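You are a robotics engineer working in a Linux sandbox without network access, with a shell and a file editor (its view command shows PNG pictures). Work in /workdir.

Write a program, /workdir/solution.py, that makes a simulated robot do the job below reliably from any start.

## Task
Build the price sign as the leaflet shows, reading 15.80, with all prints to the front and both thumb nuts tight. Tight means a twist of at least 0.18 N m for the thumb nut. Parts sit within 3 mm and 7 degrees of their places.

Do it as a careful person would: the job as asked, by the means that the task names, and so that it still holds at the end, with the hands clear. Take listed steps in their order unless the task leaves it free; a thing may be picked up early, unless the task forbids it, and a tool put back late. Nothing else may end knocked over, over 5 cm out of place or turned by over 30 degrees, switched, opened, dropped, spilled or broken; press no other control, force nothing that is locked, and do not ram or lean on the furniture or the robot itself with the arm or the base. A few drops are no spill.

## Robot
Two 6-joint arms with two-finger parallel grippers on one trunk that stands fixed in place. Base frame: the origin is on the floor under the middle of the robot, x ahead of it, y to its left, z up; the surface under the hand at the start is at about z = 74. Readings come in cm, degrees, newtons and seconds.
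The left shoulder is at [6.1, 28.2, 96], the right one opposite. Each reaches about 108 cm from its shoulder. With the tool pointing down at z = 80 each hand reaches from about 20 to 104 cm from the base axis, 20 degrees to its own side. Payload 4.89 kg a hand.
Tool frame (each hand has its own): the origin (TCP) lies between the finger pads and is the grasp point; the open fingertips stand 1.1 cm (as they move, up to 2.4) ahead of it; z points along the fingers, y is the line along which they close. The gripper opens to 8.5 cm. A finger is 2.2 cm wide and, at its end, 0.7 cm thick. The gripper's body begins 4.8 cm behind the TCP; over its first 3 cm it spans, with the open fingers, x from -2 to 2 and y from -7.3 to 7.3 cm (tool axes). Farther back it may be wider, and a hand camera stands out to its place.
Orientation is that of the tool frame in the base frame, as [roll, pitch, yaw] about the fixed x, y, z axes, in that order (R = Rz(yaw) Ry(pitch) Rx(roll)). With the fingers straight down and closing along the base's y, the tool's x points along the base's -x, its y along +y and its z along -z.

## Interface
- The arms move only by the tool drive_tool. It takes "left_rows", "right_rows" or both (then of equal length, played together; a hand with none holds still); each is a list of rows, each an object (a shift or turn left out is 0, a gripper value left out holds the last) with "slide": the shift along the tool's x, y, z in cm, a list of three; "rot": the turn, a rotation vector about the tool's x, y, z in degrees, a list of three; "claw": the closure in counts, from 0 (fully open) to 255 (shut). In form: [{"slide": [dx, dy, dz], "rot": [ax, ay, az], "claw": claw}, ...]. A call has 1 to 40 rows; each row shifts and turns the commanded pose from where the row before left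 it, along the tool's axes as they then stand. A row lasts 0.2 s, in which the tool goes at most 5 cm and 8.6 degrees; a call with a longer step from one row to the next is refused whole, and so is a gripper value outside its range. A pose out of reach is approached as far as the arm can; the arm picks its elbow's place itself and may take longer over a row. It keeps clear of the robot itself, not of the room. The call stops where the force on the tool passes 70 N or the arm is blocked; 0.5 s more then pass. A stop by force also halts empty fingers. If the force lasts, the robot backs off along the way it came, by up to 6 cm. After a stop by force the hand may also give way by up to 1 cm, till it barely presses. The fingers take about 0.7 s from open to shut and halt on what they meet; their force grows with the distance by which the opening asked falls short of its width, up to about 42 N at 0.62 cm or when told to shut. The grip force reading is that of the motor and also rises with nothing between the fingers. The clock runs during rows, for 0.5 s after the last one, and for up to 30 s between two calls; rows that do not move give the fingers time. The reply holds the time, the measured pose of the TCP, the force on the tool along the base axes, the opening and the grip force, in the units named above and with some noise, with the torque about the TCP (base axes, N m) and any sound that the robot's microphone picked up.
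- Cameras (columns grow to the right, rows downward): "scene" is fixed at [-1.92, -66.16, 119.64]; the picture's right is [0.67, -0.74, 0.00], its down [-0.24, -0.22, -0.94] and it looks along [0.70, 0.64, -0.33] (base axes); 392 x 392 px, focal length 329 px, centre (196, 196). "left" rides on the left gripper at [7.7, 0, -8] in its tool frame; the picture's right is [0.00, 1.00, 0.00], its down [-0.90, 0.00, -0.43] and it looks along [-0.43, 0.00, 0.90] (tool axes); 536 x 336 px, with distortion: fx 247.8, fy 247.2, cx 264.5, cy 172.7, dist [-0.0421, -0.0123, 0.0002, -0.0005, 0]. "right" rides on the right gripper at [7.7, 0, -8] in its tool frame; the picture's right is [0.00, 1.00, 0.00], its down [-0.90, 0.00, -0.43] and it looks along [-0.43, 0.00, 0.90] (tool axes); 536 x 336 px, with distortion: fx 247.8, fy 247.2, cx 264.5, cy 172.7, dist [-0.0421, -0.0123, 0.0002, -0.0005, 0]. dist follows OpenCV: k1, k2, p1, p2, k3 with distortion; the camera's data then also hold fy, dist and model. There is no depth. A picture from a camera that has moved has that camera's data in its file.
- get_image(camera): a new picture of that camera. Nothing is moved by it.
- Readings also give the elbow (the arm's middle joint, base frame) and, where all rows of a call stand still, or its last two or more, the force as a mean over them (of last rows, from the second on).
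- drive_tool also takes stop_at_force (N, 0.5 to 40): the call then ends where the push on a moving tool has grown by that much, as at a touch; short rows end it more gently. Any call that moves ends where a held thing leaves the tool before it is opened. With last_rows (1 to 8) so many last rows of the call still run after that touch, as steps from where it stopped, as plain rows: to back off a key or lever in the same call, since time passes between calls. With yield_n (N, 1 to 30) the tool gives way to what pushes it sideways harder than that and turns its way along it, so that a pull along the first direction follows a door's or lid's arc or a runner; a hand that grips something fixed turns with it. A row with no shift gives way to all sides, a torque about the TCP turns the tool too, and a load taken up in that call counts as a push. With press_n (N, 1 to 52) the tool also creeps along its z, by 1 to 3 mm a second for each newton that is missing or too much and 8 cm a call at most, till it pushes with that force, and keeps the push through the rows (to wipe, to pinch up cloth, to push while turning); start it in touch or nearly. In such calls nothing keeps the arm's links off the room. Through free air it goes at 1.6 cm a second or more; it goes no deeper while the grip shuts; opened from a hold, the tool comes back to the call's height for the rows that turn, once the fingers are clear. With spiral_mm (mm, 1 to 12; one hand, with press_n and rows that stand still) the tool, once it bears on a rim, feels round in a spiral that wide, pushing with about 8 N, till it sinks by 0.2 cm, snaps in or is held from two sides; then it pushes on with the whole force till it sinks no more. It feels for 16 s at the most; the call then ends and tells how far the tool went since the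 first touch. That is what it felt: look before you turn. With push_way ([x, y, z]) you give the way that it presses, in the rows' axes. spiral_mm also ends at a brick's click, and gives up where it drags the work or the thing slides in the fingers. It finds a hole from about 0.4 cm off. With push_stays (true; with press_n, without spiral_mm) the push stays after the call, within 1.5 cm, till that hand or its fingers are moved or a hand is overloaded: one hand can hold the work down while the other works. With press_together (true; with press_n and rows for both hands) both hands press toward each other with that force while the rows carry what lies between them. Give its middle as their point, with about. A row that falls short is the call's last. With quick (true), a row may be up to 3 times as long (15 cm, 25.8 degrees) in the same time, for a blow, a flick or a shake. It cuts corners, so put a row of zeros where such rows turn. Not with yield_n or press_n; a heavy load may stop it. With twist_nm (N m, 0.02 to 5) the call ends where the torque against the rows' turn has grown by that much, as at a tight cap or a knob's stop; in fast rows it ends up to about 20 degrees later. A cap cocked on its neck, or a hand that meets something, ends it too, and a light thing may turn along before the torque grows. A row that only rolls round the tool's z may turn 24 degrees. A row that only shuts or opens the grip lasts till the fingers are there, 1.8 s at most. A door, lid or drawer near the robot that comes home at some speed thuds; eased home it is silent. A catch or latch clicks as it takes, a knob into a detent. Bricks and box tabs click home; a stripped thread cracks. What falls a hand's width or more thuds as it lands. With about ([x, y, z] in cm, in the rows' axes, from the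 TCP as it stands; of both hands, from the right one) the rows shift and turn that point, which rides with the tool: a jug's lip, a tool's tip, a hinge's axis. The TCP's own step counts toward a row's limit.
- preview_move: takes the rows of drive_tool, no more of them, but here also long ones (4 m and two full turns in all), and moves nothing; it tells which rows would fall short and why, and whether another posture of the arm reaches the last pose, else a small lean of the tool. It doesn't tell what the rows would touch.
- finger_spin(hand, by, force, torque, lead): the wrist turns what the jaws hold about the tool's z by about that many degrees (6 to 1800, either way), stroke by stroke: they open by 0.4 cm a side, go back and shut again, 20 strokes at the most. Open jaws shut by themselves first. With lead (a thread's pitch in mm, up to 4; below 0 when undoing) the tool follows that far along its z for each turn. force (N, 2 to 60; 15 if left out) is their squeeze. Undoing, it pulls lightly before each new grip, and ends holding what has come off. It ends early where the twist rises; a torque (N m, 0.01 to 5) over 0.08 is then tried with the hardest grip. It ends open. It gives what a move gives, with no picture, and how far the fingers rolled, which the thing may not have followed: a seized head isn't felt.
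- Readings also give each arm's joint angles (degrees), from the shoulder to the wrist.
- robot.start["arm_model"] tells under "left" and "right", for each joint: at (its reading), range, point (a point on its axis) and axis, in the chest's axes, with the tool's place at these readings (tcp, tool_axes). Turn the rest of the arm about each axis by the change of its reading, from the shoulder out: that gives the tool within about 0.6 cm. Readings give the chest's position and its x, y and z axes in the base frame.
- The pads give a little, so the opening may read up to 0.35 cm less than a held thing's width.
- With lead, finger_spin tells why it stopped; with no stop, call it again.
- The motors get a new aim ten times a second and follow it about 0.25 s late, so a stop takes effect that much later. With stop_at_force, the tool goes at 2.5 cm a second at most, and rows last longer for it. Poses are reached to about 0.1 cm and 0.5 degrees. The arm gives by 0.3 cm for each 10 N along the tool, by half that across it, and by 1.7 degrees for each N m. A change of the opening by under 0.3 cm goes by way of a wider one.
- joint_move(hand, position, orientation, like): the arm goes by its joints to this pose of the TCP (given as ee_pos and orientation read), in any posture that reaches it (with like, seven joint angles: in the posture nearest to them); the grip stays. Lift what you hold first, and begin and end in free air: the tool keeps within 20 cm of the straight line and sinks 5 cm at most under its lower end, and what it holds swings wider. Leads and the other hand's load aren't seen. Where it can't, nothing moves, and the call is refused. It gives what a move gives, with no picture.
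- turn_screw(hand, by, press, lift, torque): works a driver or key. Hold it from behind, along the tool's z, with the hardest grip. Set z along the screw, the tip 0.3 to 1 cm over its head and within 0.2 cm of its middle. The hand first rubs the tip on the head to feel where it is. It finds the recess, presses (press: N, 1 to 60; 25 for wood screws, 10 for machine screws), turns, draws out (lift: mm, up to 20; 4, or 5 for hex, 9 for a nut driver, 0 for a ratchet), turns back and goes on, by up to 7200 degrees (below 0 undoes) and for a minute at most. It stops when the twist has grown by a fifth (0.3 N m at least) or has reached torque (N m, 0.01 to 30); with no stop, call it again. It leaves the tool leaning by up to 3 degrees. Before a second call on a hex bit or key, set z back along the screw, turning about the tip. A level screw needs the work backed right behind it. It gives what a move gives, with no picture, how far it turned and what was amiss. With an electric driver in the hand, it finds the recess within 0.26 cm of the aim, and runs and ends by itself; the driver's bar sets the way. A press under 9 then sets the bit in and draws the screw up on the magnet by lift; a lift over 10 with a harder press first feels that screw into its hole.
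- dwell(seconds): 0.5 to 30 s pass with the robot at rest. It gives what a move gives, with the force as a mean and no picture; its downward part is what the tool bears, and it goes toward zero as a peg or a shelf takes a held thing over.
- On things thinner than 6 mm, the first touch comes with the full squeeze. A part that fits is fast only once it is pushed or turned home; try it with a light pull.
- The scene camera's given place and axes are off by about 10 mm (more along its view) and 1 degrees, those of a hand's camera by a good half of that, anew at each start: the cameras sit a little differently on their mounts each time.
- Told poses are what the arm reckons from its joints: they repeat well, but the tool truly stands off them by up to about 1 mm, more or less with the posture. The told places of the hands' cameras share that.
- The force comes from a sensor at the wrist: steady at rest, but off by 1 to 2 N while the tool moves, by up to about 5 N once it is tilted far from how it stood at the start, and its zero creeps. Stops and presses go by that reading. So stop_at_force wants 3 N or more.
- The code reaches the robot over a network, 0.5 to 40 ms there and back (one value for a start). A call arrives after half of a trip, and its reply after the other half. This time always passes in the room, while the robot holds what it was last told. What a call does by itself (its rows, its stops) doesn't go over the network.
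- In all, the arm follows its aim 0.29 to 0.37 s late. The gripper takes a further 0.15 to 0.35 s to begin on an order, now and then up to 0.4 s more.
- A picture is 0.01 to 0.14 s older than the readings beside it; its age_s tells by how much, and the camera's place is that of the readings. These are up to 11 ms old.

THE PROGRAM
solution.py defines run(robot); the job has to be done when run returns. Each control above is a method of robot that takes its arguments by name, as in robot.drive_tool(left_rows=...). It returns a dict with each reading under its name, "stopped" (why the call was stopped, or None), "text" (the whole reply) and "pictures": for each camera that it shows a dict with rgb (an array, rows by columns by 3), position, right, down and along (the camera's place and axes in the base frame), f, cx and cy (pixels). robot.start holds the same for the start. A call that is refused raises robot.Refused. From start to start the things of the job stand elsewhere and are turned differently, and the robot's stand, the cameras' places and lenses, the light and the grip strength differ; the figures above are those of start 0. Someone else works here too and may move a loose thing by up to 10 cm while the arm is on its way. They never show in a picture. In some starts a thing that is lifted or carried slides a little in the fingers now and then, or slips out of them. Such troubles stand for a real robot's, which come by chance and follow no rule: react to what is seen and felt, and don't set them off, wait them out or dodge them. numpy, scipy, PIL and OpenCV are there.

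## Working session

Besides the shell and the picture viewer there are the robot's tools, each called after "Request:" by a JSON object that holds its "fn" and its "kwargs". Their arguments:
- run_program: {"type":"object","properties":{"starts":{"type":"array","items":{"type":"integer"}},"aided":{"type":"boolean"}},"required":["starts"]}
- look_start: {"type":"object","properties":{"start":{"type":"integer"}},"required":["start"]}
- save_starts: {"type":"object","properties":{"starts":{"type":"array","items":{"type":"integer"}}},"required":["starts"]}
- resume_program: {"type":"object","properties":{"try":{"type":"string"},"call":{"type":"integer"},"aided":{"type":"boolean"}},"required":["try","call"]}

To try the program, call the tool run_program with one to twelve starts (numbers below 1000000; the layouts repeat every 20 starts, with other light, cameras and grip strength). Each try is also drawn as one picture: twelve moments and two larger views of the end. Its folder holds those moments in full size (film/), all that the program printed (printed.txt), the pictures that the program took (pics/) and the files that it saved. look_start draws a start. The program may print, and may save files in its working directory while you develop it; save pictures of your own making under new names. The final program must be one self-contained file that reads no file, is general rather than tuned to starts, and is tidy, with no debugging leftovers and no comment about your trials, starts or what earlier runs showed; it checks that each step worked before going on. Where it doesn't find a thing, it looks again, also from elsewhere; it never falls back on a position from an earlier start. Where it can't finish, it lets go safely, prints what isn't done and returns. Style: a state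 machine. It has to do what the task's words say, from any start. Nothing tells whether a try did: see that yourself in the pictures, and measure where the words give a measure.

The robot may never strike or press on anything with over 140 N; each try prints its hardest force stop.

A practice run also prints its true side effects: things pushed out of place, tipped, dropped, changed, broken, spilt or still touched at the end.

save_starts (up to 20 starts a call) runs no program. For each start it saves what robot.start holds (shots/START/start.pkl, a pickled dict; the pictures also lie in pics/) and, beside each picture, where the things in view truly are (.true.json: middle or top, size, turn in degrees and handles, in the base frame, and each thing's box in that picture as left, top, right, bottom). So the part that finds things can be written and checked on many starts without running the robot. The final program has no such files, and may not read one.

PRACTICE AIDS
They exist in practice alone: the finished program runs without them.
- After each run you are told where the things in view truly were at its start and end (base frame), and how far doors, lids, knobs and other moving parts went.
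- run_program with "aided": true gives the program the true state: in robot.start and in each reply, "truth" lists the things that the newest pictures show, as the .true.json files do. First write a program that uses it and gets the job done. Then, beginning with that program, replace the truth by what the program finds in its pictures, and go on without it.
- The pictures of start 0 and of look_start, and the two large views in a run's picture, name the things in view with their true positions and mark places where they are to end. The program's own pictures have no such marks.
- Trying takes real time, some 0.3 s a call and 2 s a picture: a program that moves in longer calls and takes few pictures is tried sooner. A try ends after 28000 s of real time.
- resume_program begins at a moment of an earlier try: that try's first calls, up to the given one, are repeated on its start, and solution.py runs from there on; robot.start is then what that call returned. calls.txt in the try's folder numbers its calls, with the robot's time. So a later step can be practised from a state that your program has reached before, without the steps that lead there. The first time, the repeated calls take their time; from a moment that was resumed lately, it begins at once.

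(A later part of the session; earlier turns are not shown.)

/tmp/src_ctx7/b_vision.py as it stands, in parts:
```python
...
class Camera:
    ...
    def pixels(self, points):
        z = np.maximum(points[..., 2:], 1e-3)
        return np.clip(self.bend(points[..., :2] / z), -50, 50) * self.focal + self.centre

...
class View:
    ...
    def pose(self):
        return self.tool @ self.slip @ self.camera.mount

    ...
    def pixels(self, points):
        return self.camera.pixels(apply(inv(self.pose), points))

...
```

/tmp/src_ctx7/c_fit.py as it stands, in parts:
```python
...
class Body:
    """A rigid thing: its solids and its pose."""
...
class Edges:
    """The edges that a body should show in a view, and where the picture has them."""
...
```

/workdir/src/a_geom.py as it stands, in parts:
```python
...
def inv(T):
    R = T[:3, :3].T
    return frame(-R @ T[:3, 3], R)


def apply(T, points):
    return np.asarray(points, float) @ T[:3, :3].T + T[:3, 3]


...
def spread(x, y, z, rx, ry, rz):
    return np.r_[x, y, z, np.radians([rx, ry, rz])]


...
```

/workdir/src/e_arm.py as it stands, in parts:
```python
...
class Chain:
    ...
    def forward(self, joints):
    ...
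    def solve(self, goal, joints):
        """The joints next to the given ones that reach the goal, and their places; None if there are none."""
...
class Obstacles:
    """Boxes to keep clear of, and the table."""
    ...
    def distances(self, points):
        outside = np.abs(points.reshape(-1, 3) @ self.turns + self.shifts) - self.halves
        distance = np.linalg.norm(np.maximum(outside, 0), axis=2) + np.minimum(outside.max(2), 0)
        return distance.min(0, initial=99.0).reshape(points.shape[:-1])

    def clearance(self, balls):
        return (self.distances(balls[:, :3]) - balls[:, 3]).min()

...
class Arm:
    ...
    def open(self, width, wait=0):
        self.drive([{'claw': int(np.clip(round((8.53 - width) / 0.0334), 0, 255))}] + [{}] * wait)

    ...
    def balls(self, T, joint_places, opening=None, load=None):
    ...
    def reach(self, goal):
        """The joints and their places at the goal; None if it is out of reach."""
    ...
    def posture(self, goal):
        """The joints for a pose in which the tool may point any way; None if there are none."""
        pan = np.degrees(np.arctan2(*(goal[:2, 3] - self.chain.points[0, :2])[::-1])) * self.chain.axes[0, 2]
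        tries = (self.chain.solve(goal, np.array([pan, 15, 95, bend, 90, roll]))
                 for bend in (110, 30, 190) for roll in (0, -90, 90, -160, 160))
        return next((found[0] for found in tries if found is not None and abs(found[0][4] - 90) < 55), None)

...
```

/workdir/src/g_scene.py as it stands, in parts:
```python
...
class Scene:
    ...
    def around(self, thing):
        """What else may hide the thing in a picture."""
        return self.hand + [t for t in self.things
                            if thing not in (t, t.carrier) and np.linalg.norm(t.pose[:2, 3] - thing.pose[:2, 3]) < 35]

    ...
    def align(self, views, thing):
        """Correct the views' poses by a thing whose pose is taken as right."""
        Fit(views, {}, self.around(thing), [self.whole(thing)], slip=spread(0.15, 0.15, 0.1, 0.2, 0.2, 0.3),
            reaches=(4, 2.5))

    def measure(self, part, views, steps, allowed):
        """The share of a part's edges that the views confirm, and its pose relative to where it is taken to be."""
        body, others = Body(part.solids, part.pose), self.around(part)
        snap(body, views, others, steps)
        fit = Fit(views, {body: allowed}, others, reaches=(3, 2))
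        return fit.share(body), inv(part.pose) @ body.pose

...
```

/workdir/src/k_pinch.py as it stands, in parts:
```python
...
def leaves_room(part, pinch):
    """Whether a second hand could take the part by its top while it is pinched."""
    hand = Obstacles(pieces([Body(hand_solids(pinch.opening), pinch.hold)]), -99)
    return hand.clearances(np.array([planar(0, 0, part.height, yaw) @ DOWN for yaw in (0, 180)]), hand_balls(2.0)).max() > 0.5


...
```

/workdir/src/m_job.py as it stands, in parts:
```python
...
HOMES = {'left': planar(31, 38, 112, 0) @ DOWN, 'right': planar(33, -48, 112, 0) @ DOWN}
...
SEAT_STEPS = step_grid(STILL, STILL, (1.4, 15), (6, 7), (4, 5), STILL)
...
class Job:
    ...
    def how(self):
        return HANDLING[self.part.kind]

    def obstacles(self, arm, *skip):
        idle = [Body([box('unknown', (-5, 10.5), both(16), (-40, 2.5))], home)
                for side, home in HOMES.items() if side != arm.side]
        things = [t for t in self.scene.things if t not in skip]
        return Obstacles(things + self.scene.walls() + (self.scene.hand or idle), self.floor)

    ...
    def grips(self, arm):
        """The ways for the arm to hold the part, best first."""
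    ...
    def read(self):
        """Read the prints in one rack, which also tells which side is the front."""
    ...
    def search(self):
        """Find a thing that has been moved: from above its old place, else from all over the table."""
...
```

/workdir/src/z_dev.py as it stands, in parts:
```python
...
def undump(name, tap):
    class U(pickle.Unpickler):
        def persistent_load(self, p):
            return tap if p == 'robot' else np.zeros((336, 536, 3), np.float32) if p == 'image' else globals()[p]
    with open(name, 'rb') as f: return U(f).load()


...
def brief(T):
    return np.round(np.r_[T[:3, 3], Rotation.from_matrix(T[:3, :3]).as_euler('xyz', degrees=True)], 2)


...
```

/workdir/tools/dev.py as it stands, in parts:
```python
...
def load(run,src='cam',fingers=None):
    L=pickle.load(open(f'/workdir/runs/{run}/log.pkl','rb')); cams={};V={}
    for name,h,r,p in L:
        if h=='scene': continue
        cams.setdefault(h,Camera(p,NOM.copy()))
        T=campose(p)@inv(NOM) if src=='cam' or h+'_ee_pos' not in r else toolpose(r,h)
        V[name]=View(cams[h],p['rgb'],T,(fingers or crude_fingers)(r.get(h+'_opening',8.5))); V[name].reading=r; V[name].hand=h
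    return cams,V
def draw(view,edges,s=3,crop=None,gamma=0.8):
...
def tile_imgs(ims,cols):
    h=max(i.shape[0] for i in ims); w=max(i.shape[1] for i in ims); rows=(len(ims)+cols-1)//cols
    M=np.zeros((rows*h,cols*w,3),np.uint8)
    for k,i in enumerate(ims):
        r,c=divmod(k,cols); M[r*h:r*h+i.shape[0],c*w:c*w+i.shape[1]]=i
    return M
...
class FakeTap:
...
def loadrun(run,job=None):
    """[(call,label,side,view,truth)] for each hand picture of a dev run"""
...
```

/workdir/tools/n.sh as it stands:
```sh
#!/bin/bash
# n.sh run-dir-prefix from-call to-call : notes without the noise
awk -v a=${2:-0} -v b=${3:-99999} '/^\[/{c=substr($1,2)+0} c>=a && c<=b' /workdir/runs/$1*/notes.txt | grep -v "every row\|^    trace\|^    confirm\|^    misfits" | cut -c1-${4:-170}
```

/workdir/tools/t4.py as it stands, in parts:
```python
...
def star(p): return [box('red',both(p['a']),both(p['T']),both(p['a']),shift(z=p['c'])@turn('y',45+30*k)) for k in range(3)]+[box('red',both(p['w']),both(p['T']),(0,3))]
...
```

```bash
cd /workdir; ls runs/027_start133 | tr '\n' ' '; echo; ls runs/027_start130 | tr '\n' ' '; echo; sed -n 1,30p tools/t39.py; tools/n.sh 027_start135 218 300
```

```text
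calls.txt film film.png log.pkl notes.txt pics printed.txt solution.py state_carry_130.pkl state_carry_160.pkl state_carry_195.pkl state_carry_99.pkl state_choose_116.pkl state_choose_146.pkl state_choose_181.pkl state_choose_266.pkl state_choose_286.pkl state_choose_306.pkl state_choose_326.pkl state_choose_383.pkl state_choose_403.pkl state_choose_423.pkl state_choose_443.pkl state_choose_463.pkl state_choose_86.pkl state_examine_205.pkl state_examine_339.pkl state_grasp_123.pkl state_grasp_153.pkl state_grasp_188.pkl state_grasp_93.pkl state_hand_over_229.pkl state_hand_over_246.pkl state_hand_over_266.pkl state_hand_over_286.pkl state_hand_over_306.pkl state_hand_over_326.pkl state_hand_over_363.pkl state_hand_over_383.pkl state_hand_over_403.pkl state_hand_over_423.pkl state_hand_over_443.pkl state_hand_over_463.pkl state_insert_102.pkl state_insert_133.pkl state_insert_164.pkl state_inventory_50.pkl state_inventory_70.pkl state_last_466.pkl state_offer_225.pkl state_offer_242.pkl state_offer_359.pkl state_recover_197.pkl state_rescue_215.pkl state_rescue_349.pkl state_set_down_329.pkl state_set_down_466.pkl state_verify_112.pkl state_verify_142.pkl state_verify_177.pkl 
calls.txt film film.png log.pkl notes.txt pics printed.txt solution.py state_carry_108.pkl state_carry_138.pkl state_carry_167.pkl state_carry_202.pkl state_carry_633.pkl state_carry_669.pkl state_carry_701.pkl state_carry_731.pkl state_carry_77.pkl state_choose_154.pkl state_choose_188.pkl state_choose_489.pkl state_choose_509.pkl state_choose_529.pkl state_choose_549.pkl state_choose_569.pkl state_choose_64.pkl state_choose_655.pkl state_choose_686.pkl state_choose_718.pkl state_choose_94.pkl state_drag_282.pkl state_examine_118.pkl state_examine_212.pkl state_examine_239.pkl state_examine_266.pkl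 state_examine_270.pkl state_examine_289.pkl state_examine_333.pkl state_examine_447.pkl state_examine_581.pkl state_examine_741.pkl state_grasp_101.pkl state_grasp_132.pkl state_grasp_161.pkl state_grasp_195.pkl state_grasp_621.pkl state_grasp_662.pkl state_grasp_693.pkl state_grasp_71.pkl state_grasp_725.pkl state_grasp_779.pkl state_hand_over_355.pkl state_hand_over_469.pkl state_hand_over_489.pkl state_hand_over_509.pkl state_hand_over_529.pkl state_hand_over_549.pkl state_hand_over_569.pkl state_hand_over_606.pkl state_hand_over_764.pkl state_insert_141.pkl state_insert_171.pkl state_insert_636.pkl state_insert_672.pkl state_insert_705.pkl state_insert_80.pkl state_inventory_50.pkl state_last_812.pkl state_offer_231.pkl state_offer_258.pkl state_offer_314.pkl state_offer_351.pkl state_offer_437.pkl state_offer_466.pkl state_offer_602.pkl state_offer_760.pkl state_part_hands_626.pkl state_part_hands_628.pkl state_part_hands_784.pkl state_part_hands_786.pkl state_part_hands_788.pkl state_part_hands_790.pkl state_part_hands_792.pkl state_part_hands_794.pkl state_part_hands_796.pkl state_part_hands_798.pkl state_part_hands_800.pkl state_part_hands_802.pkl state_part_hands_804.pkl state_part_hands_806.pkl state_part_hands_808.pkl state_recover_110.pkl state_recover_204.pkl state_recover_234.pkl state_recover_261.pkl state_recover_733.pkl state_rescue_222.pkl state_rescue_249.pkl state_rescue_282.pkl state_rescue_299.pkl state_rescue_343.pkl state_rescue_457.pkl state_rescue_591.pkl state_rescue_751.pkl state_set_down_315.pkl state_set_down_438.pkl state_set_down_572.pkl state_verify_150.pkl state_verify_184.pkl state_verify_649.pkl state_verify_682.pkl state_verify_714.pkl state_verify_90.pkl 
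__name__='x'; exec(open('/workdir/tools/dev.py').read())
NOTES=open('/dev/null','w')
for f in sorted(glob.glob('/tmp/s_*.pkl')):
    if len(sys.argv)>1 and not any(a in f for a in sys.argv[1:]): continue
    job=undump(f,FakeTap()); part=job.part
    t0=time.time(); P=pinches(part,job.scene.things+job.scene.walls()); dt=time.time()-t0
    import collections
    print(f[7:-4],part.name,'tilt',round(tilt_of(part.pose)),'z %.1f'%(lowest_point(part.solids,part.pose)-74),dict(collections.Counter(round(tilt_of(p.rest)) for p in P)),
          'best %.2f w %.1f rest %d drop %.1f lean %d>%d'%(P[0].merit,P[0].width,tilt_of(P[0].rest),P[0].drop,lean_of(part.pose@P[0].hold),lean_of(P[0].rest@P[0].hold)) if P else '','%.1fs'%dt,flush=True)
[218] 364s offer board
    offer [ 64.  10. 101.   0.   0. -75.] 90.0
[222] 384s hand_over board
    offered 3 0.8 [-0.17  0.06  0.1  -0.83  0.47  0.17]
    TRACED 233 board at [ 64.1  10.2 104.6] tilt 1 True err [ 0.07 -0.1  -0.03] tilt 1
[233] 402s approach board
    above ('left', 0, -22, 0) 0.65 0.35 0.98 err -0.14 0.07 0.01 yaw 0.0 tilt 1
[237] 407s grasp board
    gripped 0.4 18.7 [ 0.6  0.1 -1.8]
[244] 416s part_hands board
[249] 433s carry board
    base 1.0 err -0.04 0.01 0.00 yaw 0.2 tilt 0
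[252] 435s insert board
    stopped stopped in row 40 (l [ 1.1 -3.4 -0.6] [-0.01  0.05  0.  ] [-0.08  0.01  4.07  0.09 -0.    0.24]
    EVENT 258 insert board inserted: post  err -0.42 -0.10 -0.00 yaw 0.2 tilt 3 [75.6, 94.1] open 0.4
    EVENT 258 insert board inserted: board held err -0.48 -0.01 0.33 yaw -0.0 tilt 13 [85.8, 98.7] open 0.4
    stopped stopped in row 38 (l [ 0.6 -0.2 -0.9] [0.08 0.06 0.01] [-0.61  0.04  4.59  0.09  1.9   0.34]
    EVENT 264 insert board inserted: board held err -0.56 -0.01 0.59 yaw -0.1 tilt 21 [85.0, 101.0] open 0.4
    stopped stopped in row 38 (l [ 0.  -0.2 -0.2] [ 0.12 -0.02  0.04] [-0.53  0.06  4.69 -0.    1.9  -0.2 ]
    SETBACK insert the board does not go in
[269] 499s put_back board
    stopped stopped in row 40 (l [ 0.6 -1.   0. ] [ 0.08 -0.02  0.03] [-0.09  0.03 -0.29  0.28 -0.2   0.05]
[280] 524s choose board
[282] 531s find board
    found right 0.32 err 0.03 0.05 0.00 yaw 0.3 tilt 0
    SETBACK find the board rack is not where it was
[285] 535s search board
    search board rack True [(np.float64(0.34), array([ 73.03, -24.34, -71.17])), (np.float64(0.18), array([ 72.58, -23.  , -71.17])), (np.float64(0.18), array([ 73.52, -2
[291] 539s choose board
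[291] 539s find board
    found right 0.32 err -0.04 0.03 0.00 yaw 0.1 tilt 0
    SETBACK find the board rack is not where it was
[294] 542s search board
    search board rack True [(np.float64(0.36), array([ 73.05, -24.33, -71.2 ])), (np.float64(0.18), array([ 72.65, -23.15, -71.21])), (np.float64(0.17), array([ 73.53, -2
[300] 546s choose board
[300] 546s find board
    found right 0.36 err 0.00 0.04 0.00 yaw 0.2 tilt 0
    SETBACK find the board rack is not where it was
```

```bash
cd /workdir; cat tools/dev.py | head -90; cat tools/calls.py; python tools/summ.py 023 025 027 | grep verify
```

```text
import pickle,sys,glob,os,time
import numpy as np,cv2
np.set_printoptions(precision=3,suppress=True,linewidth=200)
open('/tmp/all.py','w').write(''.join(open(f).read() for f in sorted(glob.glob('/workdir/src/[a-w]_*.py')))); exec(compile(open('/tmp/all.py').read(),'/tmp/all.py','exec'))
_a=np.radians(25.45)
NOM=frame((7.7,0,-8),np.array([[0,1,0],[-np.cos(_a),0,-np.sin(_a)],[-np.sin(_a),0,np.cos(_a)]]).T)
def campose(p):
    return frame(p['position'],Rotation.from_matrix(np.column_stack([p['right'],p['down'],p['along']])).as_matrix())
def toolpose(r,h): return frame(r[h+'_ee_pos'],Rotation.from_euler('xyz',r[h+'_orientation'],degrees=True).as_matrix())
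def crude_fingers(o):
    return [box('unknown',(-1.6,1.8),(s*(o/2-0.4),s*(o/2+1.9)),(-4,2.9-1.2*(o/8.5)**2)) for s in(-1,1)]+[box('unknown',(-2.2,2.2),(s*(o/2-0.4),s*7.6),(-8,-0.6-1.2*(o/8.5)**2)) for s in(-1,1)]
def load(run,src='cam',fingers=None):
    L=pickle.load(open(f'/workdir/runs/{run}/log.pkl','rb')); cams={};V={}
    for name,h,r,p in L:
        if h=='scene': continue
        cams.setdefault(h,Camera(p,NOM.copy()))
        T=campose(p)@inv(NOM) if src=='cam' or h+'_ee_pos' not in r else toolpose(r,h)
        V[name]=View(cams[h],p['rgb'],T,(fingers or crude_fingers)(r.get(h+'_opening',8.5))); V[name].reading=r; V[name].hand=h
    return cams,V
def draw(view,edges,s=3,crop=None,gamma=0.8):
    im=cv2.resize((255*(view.rgb[...,::-1]/255)**gamma).astype(np.uint8),None,fx=s,fy=s,interpolation=cv2.INTER_CUBIC)
    for e in edges:
        if e.view is not view or not len(e.points): continue
        at,_=e.project(); m=e.misses()
        for p,mm,st in zip(at,m,e.strength):
            c=(0,255,0) if abs(mm)<0.4 and st>.15 else (255,255,0) if abs(mm)<0.8 and st>.15 else (255,0,255) if st>.15 else (255,0,0)
            cv2.circle(im,tuple(np.round(((p+0.5)*s-0.5)*8).astype(int)),8,c,-1,cv2.LINE_AA,3)
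    if crop is not None: x0,y0,x1,y1=crop; im=im[y0*s:y1*s,x0*s:x1*s]
    return im
def rectify(view,T,xs,ys,res=40):
    x=np.arange(xs[0],xs[1],1/res);y=np.arange(ys[1],ys[0],-1/res)
    P=np.stack([*np.meshgrid(x,y),np.zeros((len(y),len(x)))],-1)
    return view.sample(view.pixels(apply(T,P)))
def tile_imgs(ims,cols):
    h=max(i.shape[0] for i in ims); w=max(i.shape[1] for i in ims); rows=(len(ims)+cols-1)//cols
    M=np.zeros((rows*h,cols*w,3),np.uint8)
    for k,i in enumerate(ims):
        r,c=divmod(k,cols); M[r*h:r*h+i.shape[0],c*w:c*w+i.shape[1]]=i
    return M
def geofit(edges,make,p0,free,sig=None):
    """refine named geometry params together with nothing else (poses fixed)"""
    from scipy.optimize import least_squares
    S0=make(p0); loc=[]
    for e in edges:
        l=np.zeros_like(e.points)
        for k in np.unique(e.owner): m=e.owner==k; l[m]=apply(inv(S0[k].pose),e.points[m])/S0[k].half
        loc.append(l)
    def setp(x):
        p={**p0,**dict(zip(free,x))}; S=make(p)
        for e,l in zip(edges,loc):
            for k in np.unique(e.owner): m=e.owner==k; e.points[m]=apply(S[k].pose,l[m]*S[k].half)
        return p
    x0=np.array([p0[k] for k in free])
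    def res(x):
        setp(x); return np.concatenate([e.misses()*np.sqrt(e.strength) for e in edges if len(e.points)]+[(x-x0)*3])
    r=least_squares(res,x0,loss='cauchy',f_scale=0.4,diff_step=1e-4,max_nfev=15)
    return setp(r.x)
def bundle(F,makers,p0,free,sig=0.3,lens=None,iters=4):
    """joint refinement of the Fit's unknowns and geometry params. makers: {body: fn(p)->solids}"""
    edges=[e for e in F.edges if len(e.points)]
    loc={}
    for e in edges:
        if e.body in makers:
            S0=e.body.solids; l=np.zeros_like(e.points)
            for k in np.unique(e.owner): m=e.owner==k; l[m]=apply(inv(S0[k].pose),e.points[m])/S0[k].half
            loc[id(e)]=l
    def setp(p):
        for b,mk in makers.items(): b.solids=mk(p)
        for e in edges:
            if id(e) in loc:
                S=e.body.solids
                for k in np.unique(e.owner): m=e.owner==k; e.points[m]=apply(S[k].pose,loc[id(e)][m]*S[k].half)
        for c,(f0,c0) in (lens or {}).items():
            c.focal=f0*(1+p['df']/100); c.centre=c0+np.array([p['dcx'],p['dcy']])*10
    p=dict(p0); n=6*len(F.unknowns); st=np.concatenate([e.strength for e in edges])
    for it in range(iters):
        setp(p); r=np.concatenate([e.misses() for e in edges]); J=np.zeros((len(r),n+len(free))); o=0
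        for e in edges:
            sl=slice(o,o+len(e.points)); o+=len(e.points)
            for k,(thing,_,_) in enumerate(F.unknowns):
                if thing is e.body: J[sl,6*k:6*k+6]=e.slopes(inv(e.view.pose)@e.body.pose)
                elif thing is e.view.camera: J[sl,6*k:6*k+6]=-e.slopes(np.eye(4))
                elif thing is e.view: J[sl,6*k:6*k+6]=-e.slopes(inv(e.view.camera.mount))
        for j,name in enumerate(free):
            setp({**p,name:p[name]+1e-3}); J[:,n+j]=(np.concatenate([e.misses() for e in edges])-r)*1e3
        w=st/(1+(r/0.6)**2)**2/0.36; H=J.T@(J*w[:,None]); g=J.T@(r*w)
        for k,(thing,name,al) in enumerate(F.unknowns):
            i=np.arange(6*k,6*k+6); H[i,i]+=1/al**2; g[i]+=frame_step(inv(F.priors[k])@getattr(thing,name))/al**2
        for j,name in enumerate(free): H[n+j,n+j]+=1/sig**2; g[n+j]+=(p[name]-p0[name])/sig**2
        d=-np.linalg.solve(H,g)
import pickle,sys,numpy as np
np.set_printoptions(precision=2,suppress=True,linewidth=200)
L=pickle.load(open(f'/workdir/runs/{sys.argv[1]}/log.pkl','rb')); a,b=int(sys.argv[2]),int(sys.argv[3])
for n,name,lab,k,r,t in L:
    if a<=n<=b:
        if name=='get_image': print(n,lab,'image'); continue
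        h='left' if 'left_rows' in k or k.get('hand')=='left' else 'right'
        rows=k.get(h+'_rows',[]); claw=[x['claw'] for x in rows if 'claw' in x]
        print(n,lab,h[0],len(rows),claw or '',{x:y for x,y in k.items() if 'rows' not in x} or '','t',r['clock'],r[h+'_ee_pos'],r[h+'_orientation'],'F',r[h+'_ft_force'],'o',r[h+'_opening'],r[h+'_gripper_force'],(r['stopped'] or '')[:75])
('verify', 'bar') 20 min [ 0.24 -0.53 -0.11 -0.05 -4.02 -2.57 -1.6 ] med [ 0.76 -0.04  0.04 -0.02  1.82  0.01  0.06] max [0.99 0.17 0.1  1.27 5.66 4.77 0.59]
('verify', 'board') 13 min [ 0.05 -0.6  -0.04 -0.02 -0.26 -0.13 -0.13] med [ 0.99  0.    0.    0.    0.05  0.01 -0.01] max [ 1.   -0.    0.06  0.03  0.47  0.16  0.26]
('verify', 'nut') 9 min [ 0.84 -0.03 -0.09 -0.08 -1.66 -1.09 -0.02] med [ 0.87  0.    0.02  0.    0.88 -0.43  0.  ] max [ 0.96  0.01  0.04  0.02  2.   -0.24  0.04]
('verify', 'post') 40 min [ 0.37 -0.07 -0.09 -0.39 -0.34 -0.39 -0.83] med [ 0.69 -0.01  0.    0.03 -0.01 -0.04  0.04] max [0.91 0.07 0.06 0.16 0.23 0.4  0.59]
('verify', 'rail') 9 min [ 0.72 -0.04 -0.03 -0.01 -0.65 -0.27 -0.37] med [ 0.97  0.    0.02 -0.01  0.35  0.04 -0.04] max [0.97 0.02 0.05 1.29 1.07 4.77 0.26]
('verify', 'star') 9 min [ 0.71 -0.05 -0.04 -0.01 -4.1  -0.56 -0.07] med [ 0.87 -0.01  0.    0.29  0.1  -0.17  0.1 ] max [0.95 0.07 0.09 0.36 5.88 0.09 0.5 ]
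('verify', 'tile') 90 min [ 0.53 -0.13 -0.06 -0.12 -0.42 -0.51 -1.16] med [ 0.73 -0.02  0.02 -0.01  0.17  0.14  0.01] max [0.96 0.06 0.08 0.04 0.72 1.05 0.88]
```

```bash
cd /workdir; python tools/calls.py 027_start135 383 388 | cut -c1-260; python tools/calls.py 027_start134 257 262 | cut -c1-260;  python tools/calls.py 027_start130 226 234 | cut -c1-260; python tools/calls.py 027_start130 254 261 | cut -c1-260; python tools/calls.py 027_start134 395 404 | cut -c1-260; tools/n.sh 027_start132 240 272; sed -n 90,140p tools/dev.py
```

```text
383 find board r 6   t 611.0 [74.46, -23.98, 89.36] [-179.9, 0.3, -161.4] F [0.9, -0.3, 1.4] o 8.12 0.1 
384 find board image
385 give_up board r 1 [0]  t 612.2 [74.47, -24.0, 89.35] [-179.8, 0.3, -161.4] F [0.9, 0.0, 2.1] o 8.51 0.1 
386 give_up board r 6  {'stop_at_force': 30} t 616.1 [74.46, -23.97, 97.33] [-179.8, 0.3, -161.4] F [1.2, -0.3, 1.2] o 8.51 0.1 
257 examine board image
258 drag board r 1 [255]  t 431.4 [72.04, -10.68, 96.02] [-179.8, -0.8, -80.8] F [-0.7, -0.1, 0.0] o 0.0 35.2 
226 rescue board r 4  {'stop_at_force': 8} t 349.5 [79.16, -40.66, 78.63] [-164.1, 0.0, 71.6] F [0.2, -0.7, 0.6] o 8.13 0.1 
227 rescue board r 1   t 350.4 [79.22, -40.73, 78.74] [-164.2, 0.0, 71.6] F [0.0, -1.0, 0.5] o 8.13 0.0 
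228 rescue board r 20  {'stop_at_force': 6.0} t 355.1 [78.77, -40.51, 76.81] [-164.2, 0.0, 71.6] F [0.5, -1.0, 0.3] o 8.13 0.1 
229 rescue board r 1 [255]  t 357.1 [78.79, -40.51, 76.84] [-164.3, 0.0, 71.5] F [0.3, -0.5, 2.7] o 7.16 32.5 
230 rescue board r 10  {'stop_at_force': 15} t 359.9 [78.72, -40.48, 81.74] [-164.2, 0.0, 71.6] F [0.3, -0.9, -0.3] o 7.16 32.3 
231 rescue board image
232 offer board r 10  {'stop_at_force': 15} t 372.6 [78.74, -40.56, 101.0] [-163.8, -0.1, 71.6] F [0.4, -1.1, -0.2] o 7.16 31.6 
254 rescue board r 1   t 416.3 [82.65, -14.71, 77.62] [-179.9, -0.1, 90.0] F [0.0, -0.5, 0.2] o 8.04 0.1 
255 rescue board r 20  {'stop_at_force': 6.0} t 421.0 [82.64, -14.61, 75.72] [179.8, -0.1, 90.0] F [-1.2, -0.7, 2.8] o 8.04 0.1 
256 rescue board r 1 [255]  t 423.2 [82.67, -14.65, 75.68] [179.9, 0.0, 90.0] F [-0.4, -1.0, 3.3] o 7.21 32.7 
257 rescue board r 10  {'stop_at_force': 15} t 426.0 [82.68, -14.64, 80.59] [179.9, 0.1, 90.0] F [-0.2, -0.6, -1.0] o 7.21 32.6 
258 rescue board image
259 offer board r 11  {'stop_at_force': 15} t 438.9 [82.65, -14.65, 101.08] [180.0, 0.1, 90.0] F [0.1, -1.0, -0.9] o 7.21 32.5 
[240] 403s choose 
[240] 403s find rail
    found right 0.86 err -0.04 -0.00 0.00 yaw 0.2 tilt 0
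[243] 406s approach rail
    above ('right', 180, 0, 0) 1.32 0.87 0.96 err -0.01 -0.00 -0.00 yaw 0.2 tilt 0
[247] 411s grasp rail
    gripped 2.39 19.7 [ 0.  -0.5 -0.2]
[254] 421s carry rail
    base 1.0 err 0.08 -0.06 0.00 yaw 0.7 tilt 0
[258] 428s insert rail
    stopped stopped in row 36 (r [-1.2  0.6  1.2] [-0.14 -0.18 -0.01] [-0.06  0.07  1.23  0.1   0.4  -0.35]
    EVENT 263 insert rail inserted: rail held err 0.04 -0.02 0.07 yaw 0.0 tilt 5 [91.6, 96.7] open 2.39
[266] 445s verify rail
    EVENT 270 verify rail verify: rail  err 0.09 0.04 1.30 yaw -0.3 tilt 5 [91.6, 96.7] open 3.73
    verify 0.72 [-0.04  0.05  1.29  0.84  4.77 -0.37] [] err 0.09 0.04 1.30 yaw -0.3 tilt 5
    VERIFY FAILED
    SETBACK verify the rail does not sit right
[270] 448s withdraw rail
[272] 451s choose rail
[272] 451s recover rail
    leads [50.61  2.2  91.73  0.33] [ 57.7  -62.09  81.76   0.27] [68.95 36.51 85.25  0.21] [47.36 22.78 86.09  0.17] [70.77 38.36 78.56  0.14] [61.68 18.62 75.19  0.04]
        d=-np.linalg.solve(H,g)
        for k,(thing,name,_) in enumerate(F.unknowns): setattr(thing,name,getattr(thing,name)@step_frame(d[6*k:6*k+6]))
        for j,name in enumerate(free): p[name]+=d[n+j]
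    setp(p); return p
def mad(F): return round(float(np.median(np.abs(np.concatenate([e.misses()[e.strength>.3] for e in F.edges if len(e.points)])))),3)
def show(p): return {k:round(float(v),3) for k,v in p.items()}
def mnt(c): return np.r_[c.mount[:3,3],np.degrees(frame_step(inv(NOM)@c.mount)[3:])]
M12={'right':[7.744,.448,-8.017,-.007,-.148,-.47],'left':[7.957,.208,-8.119,-.541,.681,-.134]}
def setmount(cams,M=M12):
    for h,c in cams.items(): c.mount=frame(M[h][:3],NOM[:3,:3]@Rotation.from_rotvec(M[h][3:],degrees=True).as_matrix())
def gridimg(im,xs,ys,res,gain=1.0,gamma=0.8,label=''):
    M=(255*np.clip(im*gain/255,0,1)**gamma).astype(np.uint8)[...,::-1].copy()
    for X in np.arange(np.ceil(xs[0]),xs[1]): u=int((X-xs[0])*res); cv2.line(M,(u,0),(u,10),(255,0,0)); cv2.putText(M,str(int(X)),(u-4,22),0,.4,(255,0,0))
    for Y in np.arange(np.ceil(ys[0]),ys[1]): v=int((ys[1]-Y)*res); cv2.line(M,(0,v),(10,v),(255,0,0)); cv2.putText(M,str(int(Y)),(12,v+4),0,.4,(255,0,0))
    cv2.putText(M,label,(30,M.shape[0]-6),0,.45,(0,255,0)); return M
def rect(v,T,xs,ys,res,**k): return gridimg(rectify(v,T,xs,ys,res),xs,ys,res,**k)
UP=turn('x',90)
exec(compile(open('/workdir/src/z_dev.py').read(),'z_dev','exec'))
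class FakeTap:
    seen={}
def state(run,pat='last'):
    f=sorted(glob.glob(f'/workdir/runs/{run}/state_{pat}*.pkl'))[0]; return undump(f,FakeTap())
def loadrun(run,job=None):
    """[(call,label,side,view,truth)] for each hand picture of a dev run"""
    job=job or state(run); L=pickle.load(open(f'/workdir/runs/{run}/log.pkl','rb'))
    gets=[l for l in L if l[1]=='get_image']; pics=sorted(glob.glob(f'/workdir/runs/{run}/pics/*.png'),key=lambda f:int(os.path.basename(f).split('_')[0]))[-len(gets):]
    last=None; out=[]; k=0
    for l in L:
        if l[1]!='get_image':
            if 'left_ee_pos' in l[4]: last=l[4]
            continue
        f=pics[k]; k+=1; h=l[3]['camera']
        if h=='scene' or last is None: continue
        v=View(job.arms[h].camera,cv2.imread(f)[...,::-1],toolpose(last,h),finger_solids(last[h+'_opening'])); v.call,v.label,v.side,v.truth,v.opening,v.file=l[0],l[2],h,l[4].get('truth'),last[h+'_opening'],f
        out.append(v)
    return out
import json
def start_truth(s):
    T={}
    for c in ('scene','right','left'):
        for t in json.load(open(f'/workdir/shots/{s%20}/pics/000_{c}.true.json'))['things']: T[(t['name'],tuple(t['centre']))]=t
    out={}
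    for (n,_),t in T.items():
        if n in TRUE_NAMES: out.setdefault(TRUE_NAMES[n],[]).append(true_pose(t))
    return out
def survey_views(run):
    V=[v for v in loadrun(run) if v.label.startswith('survey')][:6]
    for h in ('left','right'):
        W=[v for v in V if v.side==h]
        for v in W: v.rgb=cv2.imread(v.file)[...,::-1].astype(np.float32)
        g=PALETTE[TABLE]/table_colour(W)Traceback (most recent call last):
  File "/workdir/tools/calls.py", line 9, in <module>
    print(n,lab,h[0],len(rows),claw or '',{x:y for x,y in k.items() if 'rows' not in x} or '','t',r['clock'],r[h+'_ee_pos'],r[h+'_orientation'],'F',r[h+'_ft_force'],'o',r[h+'_opening'],r[h+'_gripper_force'],(r['stopped'] or '')[:75])
                                                                                                  ~^^^^^^^^^
KeyError: 'clock'
Traceback (most recent call last):
  File "/workdir/tools/calls.py", line 9, in <module>
    print(n,lab,h[0],len(rows),claw or '',{x:y for x,y in k.items() if 'rows' not in x} or '','t',r['clock'],r[h+'_ee_pos'],r[h+'_orientation'],'F',r[h+'_ft_force'],'o',r[h+'_opening'],r[h+'_gripper_force'],(r['stopped'] or '')[:75])
                                                                                                  ~^^^^^^^^^
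KeyError: 'clock'
Traceback (most recent call last):
  File "/workdir/tools/calls.py", line 9, in <module>
    print(n,lab,h[0],len(rows),claw or '',{x:y for x,y in k.items() if 'rows' not in x} or '','t',r['clock'],r[h+'_ee_pos'],r[h+'_orientation'],'F',r[h+'_ft_force'],'o',r[h+'_opening'],r[h+'_gripper_force'],(r['stopped'] or '')[:75])
                                                                                                  ~^^^^^^^^^
KeyError: 'clock'
Traceback (most recent call last):
  File "/workdir/tools/calls.py", line 9, in <module>
    print(n,lab,h[0],len(rows),claw or '',{x:y for x,y in k.items() if 'rows' not in x} or '','t',r['clock'],r[h+'_ee_pos'],r[h+'_orientation'],'F',r[h+'_ft_force'],'o',r[h+'_opening'],r[h+'_gripper_force'],(r['stopped'] or '')[:75])
                                                                                                  ~^^^^^^^^^
KeyError: 'clock'
Traceback (most recent call last):
  File "/workdir/tools/calls.py", line 9, in <module>
    print(n,lab,h[0],len(rows),claw or '',{x:y for x,y in k.items() if 'rows' not in x} or '','t',r['clock'],r[h+'_ee_pos'],r[h+'_orientation'],'F',r[h+'_ft_force'],'o',r[h+'_opening'],r[h+'_gripper_force'],(r['stopped'] or '')[:75])
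                                                                                                  ~^^^^^^^^^
KeyError: 'clock'
```

```bash
cd /workdir; sed -i "s/        if name=='get_image': print(n,lab,'image'); continue/        if name=='get_image': print(n,lab,'image'); continue\n        if name=='preview_move': print(n,lab,r['text'][:150]); continue/; s/(r\['stopped'\] or '')\[:75\])/r[h+'_joint angles'] if len(sys.argv)>4 else '',(r['stopped'] or '')[:75])/" tools/calls.py; python tools/calls.py 027_start135 386 388 j| cut -c1-260; python tools/calls.py 027_start134 258 261 j| cut -c1-260;  python tools/calls.py 027_start130 233 234 j| cut -c1-290; python tools/calls.py 027_start130 260 261 | cut -c1-260; python tools/calls.py 027_start134 398 404 | cut -c1-260; python - <<'E'
import pickle
for r,n in (('027_start135',388),('027_start134',260),('027_start130',234)):
    L=pickle.load(open(f'/workdir/runs/{r}/log.pkl','rb'))
    l=[x for x in L if x[0]==n][0]; print(l[4]['text'][-500:]); print([ (x['slide'],x['rot']) for k,v in l[3].items() if 'rows' in k for x in v][-2:])
import numpy as np
print('preview secs',np.mean([x[-1] for x in L if x[1]=='preview_move']))
E
```

```text
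386 give_up board r 6  {'stop_at_force': 30} t 616.1 [74.46, -23.97, 97.33] [-179.8, 0.3, -161.4] F [1.2, -0.3, 1.2] o 8.51 0.1 [3.9, 30.8, 0.0, 75.6, 106.7, 90.1, -14.8] 
387 finish board every row is in reach
388 finish board r 16   t 620.0 [32.58, -47.85, 111.07] [180.0, 0.4, 179.8] F [0.8, -0.4, 1.8] o 8.51 0.1 [-42.2, -36.6, 0.0, 119.1, 82.8, 89.7, -42.1] 
258 drag board r 1 [255]  t 431.4 [72.04, -10.68, 96.02] [-179.8, -0.8, -80.8] F [-0.7, -0.1, 0.0] o 0.0 35.2 [15.1, 34.7, 0.0, 71.3, 106.1, 90.8, -84.1] 
259 drag board every row is in reach
260 drag board r 19   t 435.9 [32.31, -47.03, 112.01] [-179.2, 0.3, 179.2] F [-0.2, 0.1, -0.4] o 0.0 34.9 [-40.4, -37.2, 0.0, 118.0, 81.5, 90.4, -39.7] 
261 withdraw board r 1 [201]  t 437.5 [32.31, -47.03, 112.01] [-179.2, 0.3, 179.2] F [-0.3, 0.0, 0.0] o 1.78 0.1 [-40.4, -37.2, 0.0, 118.0, 81.5, 90.4, -39.7] 
233 offer board every row is in reach
234 offer board r 34   t 377.3 [88.1, -13.03, 95.72] [138.3, -5.0, 99.1] F [-0.4, -0.4, -2.1] o 2.01 0.1 [9.6, 42.5, 0.0, 78.7, 163.0, 86.6, 93.7] stopped in row 21 (right hand): the held thing left the tool; the commanded
260 offer board every row is in reach
261 offer board r 31   t 445.1 [75.21, 1.57, 101.94] [103.3, -2.7, 116.3] F [0.9, 0.3, -1.3] o 2.45 2.0  stopped in row 29 (right hand): the held thing left the tool; the commanded
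398 rescue board l 20  {'stop_at_force': 6.0} t 722.5 [74.81, 16.42, 76.56] [-166.7, 0.1, 90.6] F [-1.5, 0.9, -1.2] o 8.12 0.0  
399 rescue board l 1 [255]  t 724.6 [74.82, 16.41, 76.61] [-166.7, 0.1, 90.7] F [-1.2, 1.0, 0.9] o 7.1 43.2  
400 rescue board l 10  {'stop_at_force': 15} t 727.2 [74.72, 16.41, 81.54] [-166.7, 0.1, 90.6] F [-1.8, 0.8, -1.9] o 7.1 42.1  
401 rescue board image
402 offer board l 10  {'stop_at_force': 15} t 732.5 [74.73, 16.39, 81.62] [-166.7, 0.1, 90.6] F [-1.8, 1.4, -1.5] o 0.0 35.5  stopped in row 1 (left hand): the held thing left the tool; the commanded p
403 recover board l 7  {'stop_at_force': 30} t 737.1 [74.7, 16.38, 91.63] [-166.7, 0.1, 90.6] F [-1.7, 1.0, -1.5] o 0.0 35.4  
404 recover board l 1 [1]  t 738.8 [74.7, 16.38, 91.63] [-166.7, 0.1, 90.6] F [-1.9, 1.1, -1.6] o 8.5 0.1  
0.6, -21.6]
left_elbow: [-18.29, 31.71, 129.31]
right_ee_pos: [32.58, -47.85, 111.07]
right_orientation: [180.0, 0.4, 179.8]
right_ft_force: [0.8, -0.4, 1.8]
right_torque: [0.05, 0.12, 0.0]
right_opening: 8.51
right_gripper_force: 0.1
right_joint angles: [-42.2, -36.6, 0.0, 119.1, 82.8, 89.7, -42.1]
right_elbow: [-12.3, -24.41, 130.09]
right joints allow a turn about the tool's z of: [210.0, -130.0]
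chest position: [0.0, 0.0, 95.98]
chest axes: [[1.0, 0.0, 0.0], [0.0, 1.0, 0.0], [0.0, 0.0, 1.0]]
[([2.816596432236132, -1.5379706209760897, -0.9443235810710888], [1.4237093078052895e-16, -8.97967767022695e-16, 1.256325597688357]), ([0.0, 0.0, 0.0], [0.0, 0.0, 0.0])]
23.6]
left_elbow: [-18.7, 30.59, 128.71]
right_ee_pos: [32.31, -47.03, 112.01]
right_orientation: [-179.2, 0.3, 179.2]
right_ft_force: [-0.2, 0.1, -0.4]
right_torque: [-0.03, -0.04, 0.02]
right_opening: 0.0
right_gripper_force: 34.9
right_joint angles: [-40.4, -37.2, 0.0, 118.0, 81.5, 90.4, -39.7]
right_elbow: [-13.09, -24.8, 129.81]
right joints allow a turn about the tool's z of: [210.0, -130.0]
chest position: [0.01, 0.01, 95.99]
chest axes: [[1.0, 0.0, 0.0], [0.0, 1.0, 0.0], [0.0, 0.0, 1.0]]
[([2.6914388084717835, -2.035209706962391, -0.8043603437926663], [0.0, 0.0, 6.250000000000008]), ([0.0, 0.0, 0.0], [0.0, 0.0, 0.0])]
ight_ft_force: [-0.4, -0.4, -2.1]
right_torque: [0.14, -0.11, 0.01]
right_opening: 2.01
right_gripper_force: 0.1
right_joint angles: [9.6, 42.5, 0.0, 78.7, 163.0, 86.6, 93.7]
right_elbow: [34.19, -36.48, 127.4]
right joints allow a turn about the tool's z of: [80.0, -260.0]
chest position: [0.03, -0.01, 96.0]
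chest axes: [[1.0, 0.0001, -0.0001], [-0.0001, 1.0, 0.0001], [0.0001, -0.0001, 1.0]]
stopped in row 21 (right hand): the held thing left the tool; the commanded pose is now the measured one
[([1.5451390970771897, 0.5004251143913336, -1.655280494693379], [-3.087466176304313, 1.1368310568529032, -0.519354036401962]), ([1.5224171543910145, 0.5892467018491345, -1.695261840477933], [-3.099116446500736, 1.1017497900034485, -0.46028621654567814])]
preview secs 0.14310684106787858
```

```bash
cd /workdir; cat > tools/t41.py <<'E'
__name__='x'; exec(open('/workdir/tools/dev.py').read())
NOTES=open('/dev/null','w')
class R:
    seen={}
    def preview_move(self,**k): return {'text':'ok'}
for f in ['027_start133/state_hand_over_266','027_start130/state_hand_over_489','027_start132/state_hand_over_'+sorted(glob.glob('/workdir/runs/027_start132/state_hand_over_*'))[1].split('_')[-1][:-4]]:
    job=undump('/workdir/runs/'+f+'.pkl',R()); part=job.part; arm=job.arm
    print(f,brief(job.pinch.hold),brief(inv(part.pose)@job.giver.pose),leaves_room(part,job.pinch))
    for g in job.grips(arm)[:3]:
        T=part.pose@g.hold; there=arm.reach(T)
        B=arm.balls(T,there[1],job.how.width+1.4)
        ob=job.obstacles(arm,part); d=ob.distances(B[:,:3])-B[:,3]; k=d.argmin()
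        per=[round(float(Obstacles([h],0).clearance(B)),1) for h in job.scene.hand]
        print(g.key,round(g.room,2),k,apply(inv(T),B[k,:3]),B[k,3],per)
E
python tools/t41.py
```

```text
027_start133/state_hand_over_266 [ 8.66  1.21  3.59 90.   -0.    4.33] [ -8.83   1.59   3.56 -87.7    0.2  175.23] True
('left', 180, 0, 0) -2.63 25 [-1.    -2.    -2.027] 1.1 [5.7, 5.7, 5.8, 4.6, 5.2, 8.3, 8.9, 7.7, 8.2, 6.4, 5.4, 10.6]
('left', 0, 0, 0) -2.63 35 [ 8.1  0.  -9. ] 2.4 [5.7, 5.7, 5.1, 4.6, 3.4, 8.3, 8.9, 7.7, 8.2, 6.4, 5.4, 10.6]
('left', 180, -15, 0) -3.97 25 [-1.    -2.    -2.027] 1.1 [6.1, 6.2, 6.3, 5.2, 5.8, 8.1, 8.7, 7.6, 8.0, 6.8, 6.2, 11.1]
027_start130/state_hand_over_489 [-5.84  1.43  3.59 90.    0.    0.  ] [-5.86  1.48  3.65 90.   -0.1  -0.45] True
('left', 180, -22, 0) -2.09 25 [-1.    -2.    -2.027] 1.1 [4.3, 6.0, 6.8, 6.0, 6.3, 3.3, 3.7, 2.7, 3.3, 5.7, 4.1, 4.3]
('left', 0, 22, 0) -2.09 11 [ 1.     2.    -2.027] 1.1 [4.3, 6.0, 6.8, 6.0, 6.3, 3.3, 3.7, 2.7, 3.3, 5.7, 4.1, 4.3]
('left', 180, -8, 0) -1.56 25 [-1.    -2.    -2.027] 1.1 [3.8, 6.0, 6.7, 5.9, 6.2, 3.1, 3.1, 2.1, 2.8, 5.5, 3.4, 4.5]
027_start132/state_hand_over_485 [ -0.03  -1.73   5.09 -76.05 -74.53 -14.45] [ -0.01  -1.59   4.99 -75.8  -74.6  -15.01] True
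('right', 0, -8, 0) -3.26 28 [ 0.  -5.2 -7.8] 2.0 [3.1, 2.0, 2.8, 1.8, 2.5, 2.3, 3.1, 3.1, 3.3, 5.5, 3.6, 1.8]
('right', 0, 15, 0) -2.9 19 [ 0.75  -1.25   1.993] 0.38 [3.3, 1.5, 2.3, 2.5, 2.7, 3.1, 3.8, 3.5, 3.9, 5.6, 3.9, 1.7]
('right', 180, 0, 0) -2.39 13 [ 0.   5.2 -7.8] 2.0 [3.2, 1.9, 2.7, 2.1, 2.7, 2.6, 3.3, 3.3, 3.5, 5.6, 3.8, 1.6]
```

```bash
cd /workdir; cat > tools/t42.py <<'E'
__name__='x'; exec(open('/workdir/tools/dev.py').read())
NOTES=open('/dev/null','w')
class R:
    seen={}
    def preview_move(self,**k): return {'text':'ok'}
for f in ['027_start130/state_part_hands_786','027_start130/state_part_hands_628']:
    job=undump('/workdir/runs/'+f+'.pkl',R()); g=job.giver; ob=job.obstacles(g)
    print(f,brief(g.aim),g.joints,brief(job.arm.pose))
    here,there=g.chain.solve(g.aim,g.joints),g.posture(HOMES[g.side]); print(there)
    for k in np.linspace(0,1,9):
        T,P,_=g.chain.forward(here[0]+(there-here[0])*k); B=g.balls(T,P); d=ob.distances(B[:,:3])-B[:,3]; i=d.argmin()
        print(round(k,2),T[:3,3],round(d[i],1),i,len(B),B[i])
E
python tools/t42.py; python tools/calls.py 027_start130 784 790 j | cut -c1-220
```

```text
027_start130/state_part_hands_786 [  49.74   -5.7   104.    -42.62  -67.53 -169.63] [ 36.1  47.3 114.9 268.9  91.5 163.7] [  56.2    -9.89  109.09  179.5   -21.9  -120.1 ]
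[-22.963 -39.53  118.631  79.108  90.005 -22.96 ]
0.0 [ 49.741  -5.705 103.996] 3.9 19 46 [ 52.282  -2.777 106.06    0.38 ]
0.12 [ 58.787  -1.579 106.963] 1.4 35 46 [ 48.147  -1.858 112.735   2.4  ]
0.25 [ 64.867   5.119 109.24 ] 1.0 35 46 [ 54.677   1.171 114.454   2.4  ]
0.38 [ 67.347  13.348 110.86 ] 6.3 35 46 [ 57.684   7.267 114.893   2.4  ]
0.5 [ 65.98   21.912 111.889] 8.9 42 46 [  8.721  40.98  138.404   7.5  ]
0.62 [ 60.938  29.606 112.413] 8.7 42 46 [  0.816  41.225 138.175   7.5  ]
0.75 [ 52.788  35.351 112.535] 7.5 37 46 [ 31.433  44.944 129.703   5.   ]
0.88 [ 42.43   38.318 112.359] 6.0 37 46 [ 24.311  46.368 133.614   5.   ]
1.0 [ 30.994  38.023 111.985] 6.6 37 46 [ 16.836  45.82  136.187   5.   ]
027_start130/state_part_hands_628 [ 53.68  10.9  104.82  89.7    0.2  120.2 ] [ 40.8  40.  110.  239.9 100.9  89.8] [ 63.93   9.96 108.12 179.9   14.9  119.9 ]
[-41.518 -35.406 117.253  81.845  89.997 -41.526]
0.0 [ 53.678  10.903 104.823] 2.9 0 46 [ 54.787  10.698 109.216   0.38 ]
0.12 [ 62.699   2.384 107.257] 1.3 11 46 [ 59.694   3.984 112.322   1.1  ]
0.25 [ 68.209  -8.413 109.144] 4.7 4 46 [ 69.496  -4.88  111.679   0.38 ]
0.38 [ 69.692 -20.107 110.522] 14.3 35 46 [ 58.419 -15.719 109.999   2.4  ]
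0.5 [ 67.155 -31.236 111.446] 20.3 35 46 [ 55.831 -27.038 112.31    2.4  ]
0.62 [ 61.117 -40.445 111.981] 25.6 38 46 [ 30.346 -45.871 128.799   5.   ]
0.75 [ 52.541 -46.661 112.202] 25.8 35 46 [ 42.103 -43.532 117.482   2.4  ]
0.88 [ 42.698 -49.231 112.183] 21.5 35 46 [ 33.354 -47.341 119.649   2.4  ]
1.0 [ 33.001 -48.    111.995] 16.2 4 46 [ 32.251 -43.615 111.117   0.38 ]
784 grasp star r 1 [255]  t 1237.8 [56.2, -9.89, 109.09] [179.5, -21.9, -120.1] F [0.0, -1.1, 0.6] o 0.41 29.5 [24.5, 24.8, 0.0, 65.1, 71.4, 102.0, -33.3] 
785 part_hands star l 1 [23]  t 1239.2 [55.35, -9.51, 105.97] [-42.5, -67.2, -169.8] F [-0.4, -1.5, -2.3] o 7.72 0.0 [35.8, 48.3, 0.0, 104.2, 259.1, 91.2, 163.8] 
786 part_hands star l 7  {'stop_at_force': 30} t 1242.7 [49.82, -5.75, 103.96] [-42.5, -67.2, -169.8] F [-0.9, -1.6, -2.6] o 7.72 0.1 [36.1, 47.3, 0.0, 114.9, 268.9, 91.5, 163.7] 
787 part_hands star l 1 [23]  t 1243.6 [49.83, -5.75, 103.96] [-42.5, -67.2, -169.8] F [-0.7, -2.1, -2.6] o 7.72 0.1 [36.1, 47.3, 0.0, 114.9, 268.9, 91.5, 163.7] 
788 part_hands star l 7  {'stop_at_force': 30} t 1245.7 [47.41, -4.09, 103.15] [-42.7, -67.9, -169.6] F [-0.2, -2.0, -2.8] o 7.72 0.1 [36.3, 47.0, 0.0, 119.6, 272.6, 91.8, 164.1] 
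789 part_hands star l 1 [23]  t 1246.6 [47.41, -4.09, 103.16] [-42.7, -67.9, -169.5] F [-0.4, -1.9, -2.4] o 7.72 0.0 [36.3, 47.0, 0.0, 119.6, 272.6, 91.8, 164.1] 
790 part_hands star l 7  {'stop_at_force': 30} t 1247.5 [47.18, -4.04, 103.2] [-42.7, -67.9, -169.5] F [-0.5, -1.4, -2.2] o 7.72 0.0 [36.4, 46.9, 0.0, 119.9, 272.8, 91.9, 164.1] 
```

```bash
cd /workdir; grep -h -A3 "verify star" runs/02[0-9]*/notes.txt | grep "verify 0" | cut -c1-120; cat > tools/t43.py <<'E'
__name__='x'; exec(open('/workdir/tools/dev.py').read())
NOTES=open('/dev/null','w')
run='027_start131'
f=sorted(glob.glob(f'/workdir/runs/{run}/state_verify_*'),key=lambda f:int(f.split('_')[-1][:-4]))[-3]
job=undump(f,FakeTap()); n=int(f.split('_')[-1][:-4]); part=job.part
V=[v for v in loadrun(run,job) if n<v.call<=n+4]
job.scene.align(V,job.base)
body=Body(part.solids,part.pose); 
E0=[Edges(v,body,job.scene.around(part)) for v in V]
for e in E0: e.search(3)
print(job.scene.measure(part,V,SEAT_STEPS,spread(0.15, 0.1, 0.5, 2, 1.5, 1)))
ims=[]
for v in V:
    c=v.pixels(part.middle).astype(int); ims.append(draw(v,E0,4,(max(0,c[0]-80),max(0,c[1]-90),c[0]+80,c[1]+90)))
cv2.imwrite('/workdir/v/star.png',tile_imgs(ims,2))
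E
python tools/t43.py
```

```text
    verify 0.75 [-0.02  0.06  0.04  0.24 -0.09 -0.09] err 0.02 0.02 0.00 yaw -0.5 tilt 0
    verify 0.66 [-0.02 -0.07  0.27 -0.92  0.62 -0.14] err 0.02 0.06 0.00 yaw -0.3 tilt 0
    verify 0.62 [ 0.03 -0.   -0.27  0.16 -0.28 -0.19] err -0.05 -0.35 0.00 yaw -0.2 tilt 5
    verify 0.91 [-0.01 -0.02  0.07  0.21  0.29 -0.21] err -0.13 -0.04 0.00 yaw 0.4 tilt 3
    verify 0.74 [ 0.01  0.04 -0.    1.11  0.23  0.2 ] err 0.12 -0.06 0.00 yaw 0.4 tilt 2
    verify 0.87 [ 0.02 -0.01  0.06 -0.17 -0.2   0.47] err 0.02 -0.01 0.00 yaw 0.3 tilt 0
    verify 0.71 [-0.01  0.09  0.07  5.88 -0.37  0.15] err 0.02 -0.31 0.00 yaw 0.0 tilt 6
    verify 0.95 [-0.02  0.06 -0.01  0.62  0.09  0.08] err 0.01 0.04 0.00 yaw -0.4 tilt 0
    verify 0.86 [-0.01  0.01  0.01  0.1  -0.05  0.08] err -0.02 0.09 0.00 yaw 0.4 tilt 0
    verify 0.76 [-0.02 -0.01  0.32 -4.1  -0.56  0.5 ] [] err -0.01 0.41 0.00 yaw 0.3 tilt 5
    verify 0.93 [-0.02 -0.04  0.36 -0.39 -0.17  0.36] [] err 0.05 0.06 0.00 yaw 0.3 tilt 0
    verify 0.82 [ 0.07 -0.    0.36  0.31 -0.21 -0.07] [] err 0.03 -0.00 0.00 yaw 0.3 tilt 0
    verify 0.89 [-0.05  0.02  0.3  -0.03 -0.11  0.1 ] [] err -0.05 -0.04 0.00 yaw 0.2 tilt 0
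    verify 0.89 [ 0.05  0.    0.29  1.97  0.06 -0.05] [] err 0.07 -0.17 0.00 yaw 0.2 tilt 2
(0.8195121952587132, array([[ 1.   ,  0.001, -0.004,  0.07 ],
       [-0.001,  1.   , -0.005, -0.001],
       [ 0.004,  0.005,  1.   ,  0.356],
       [ 0.   ,  0.   ,  0.   ,  1.   ]]))
```

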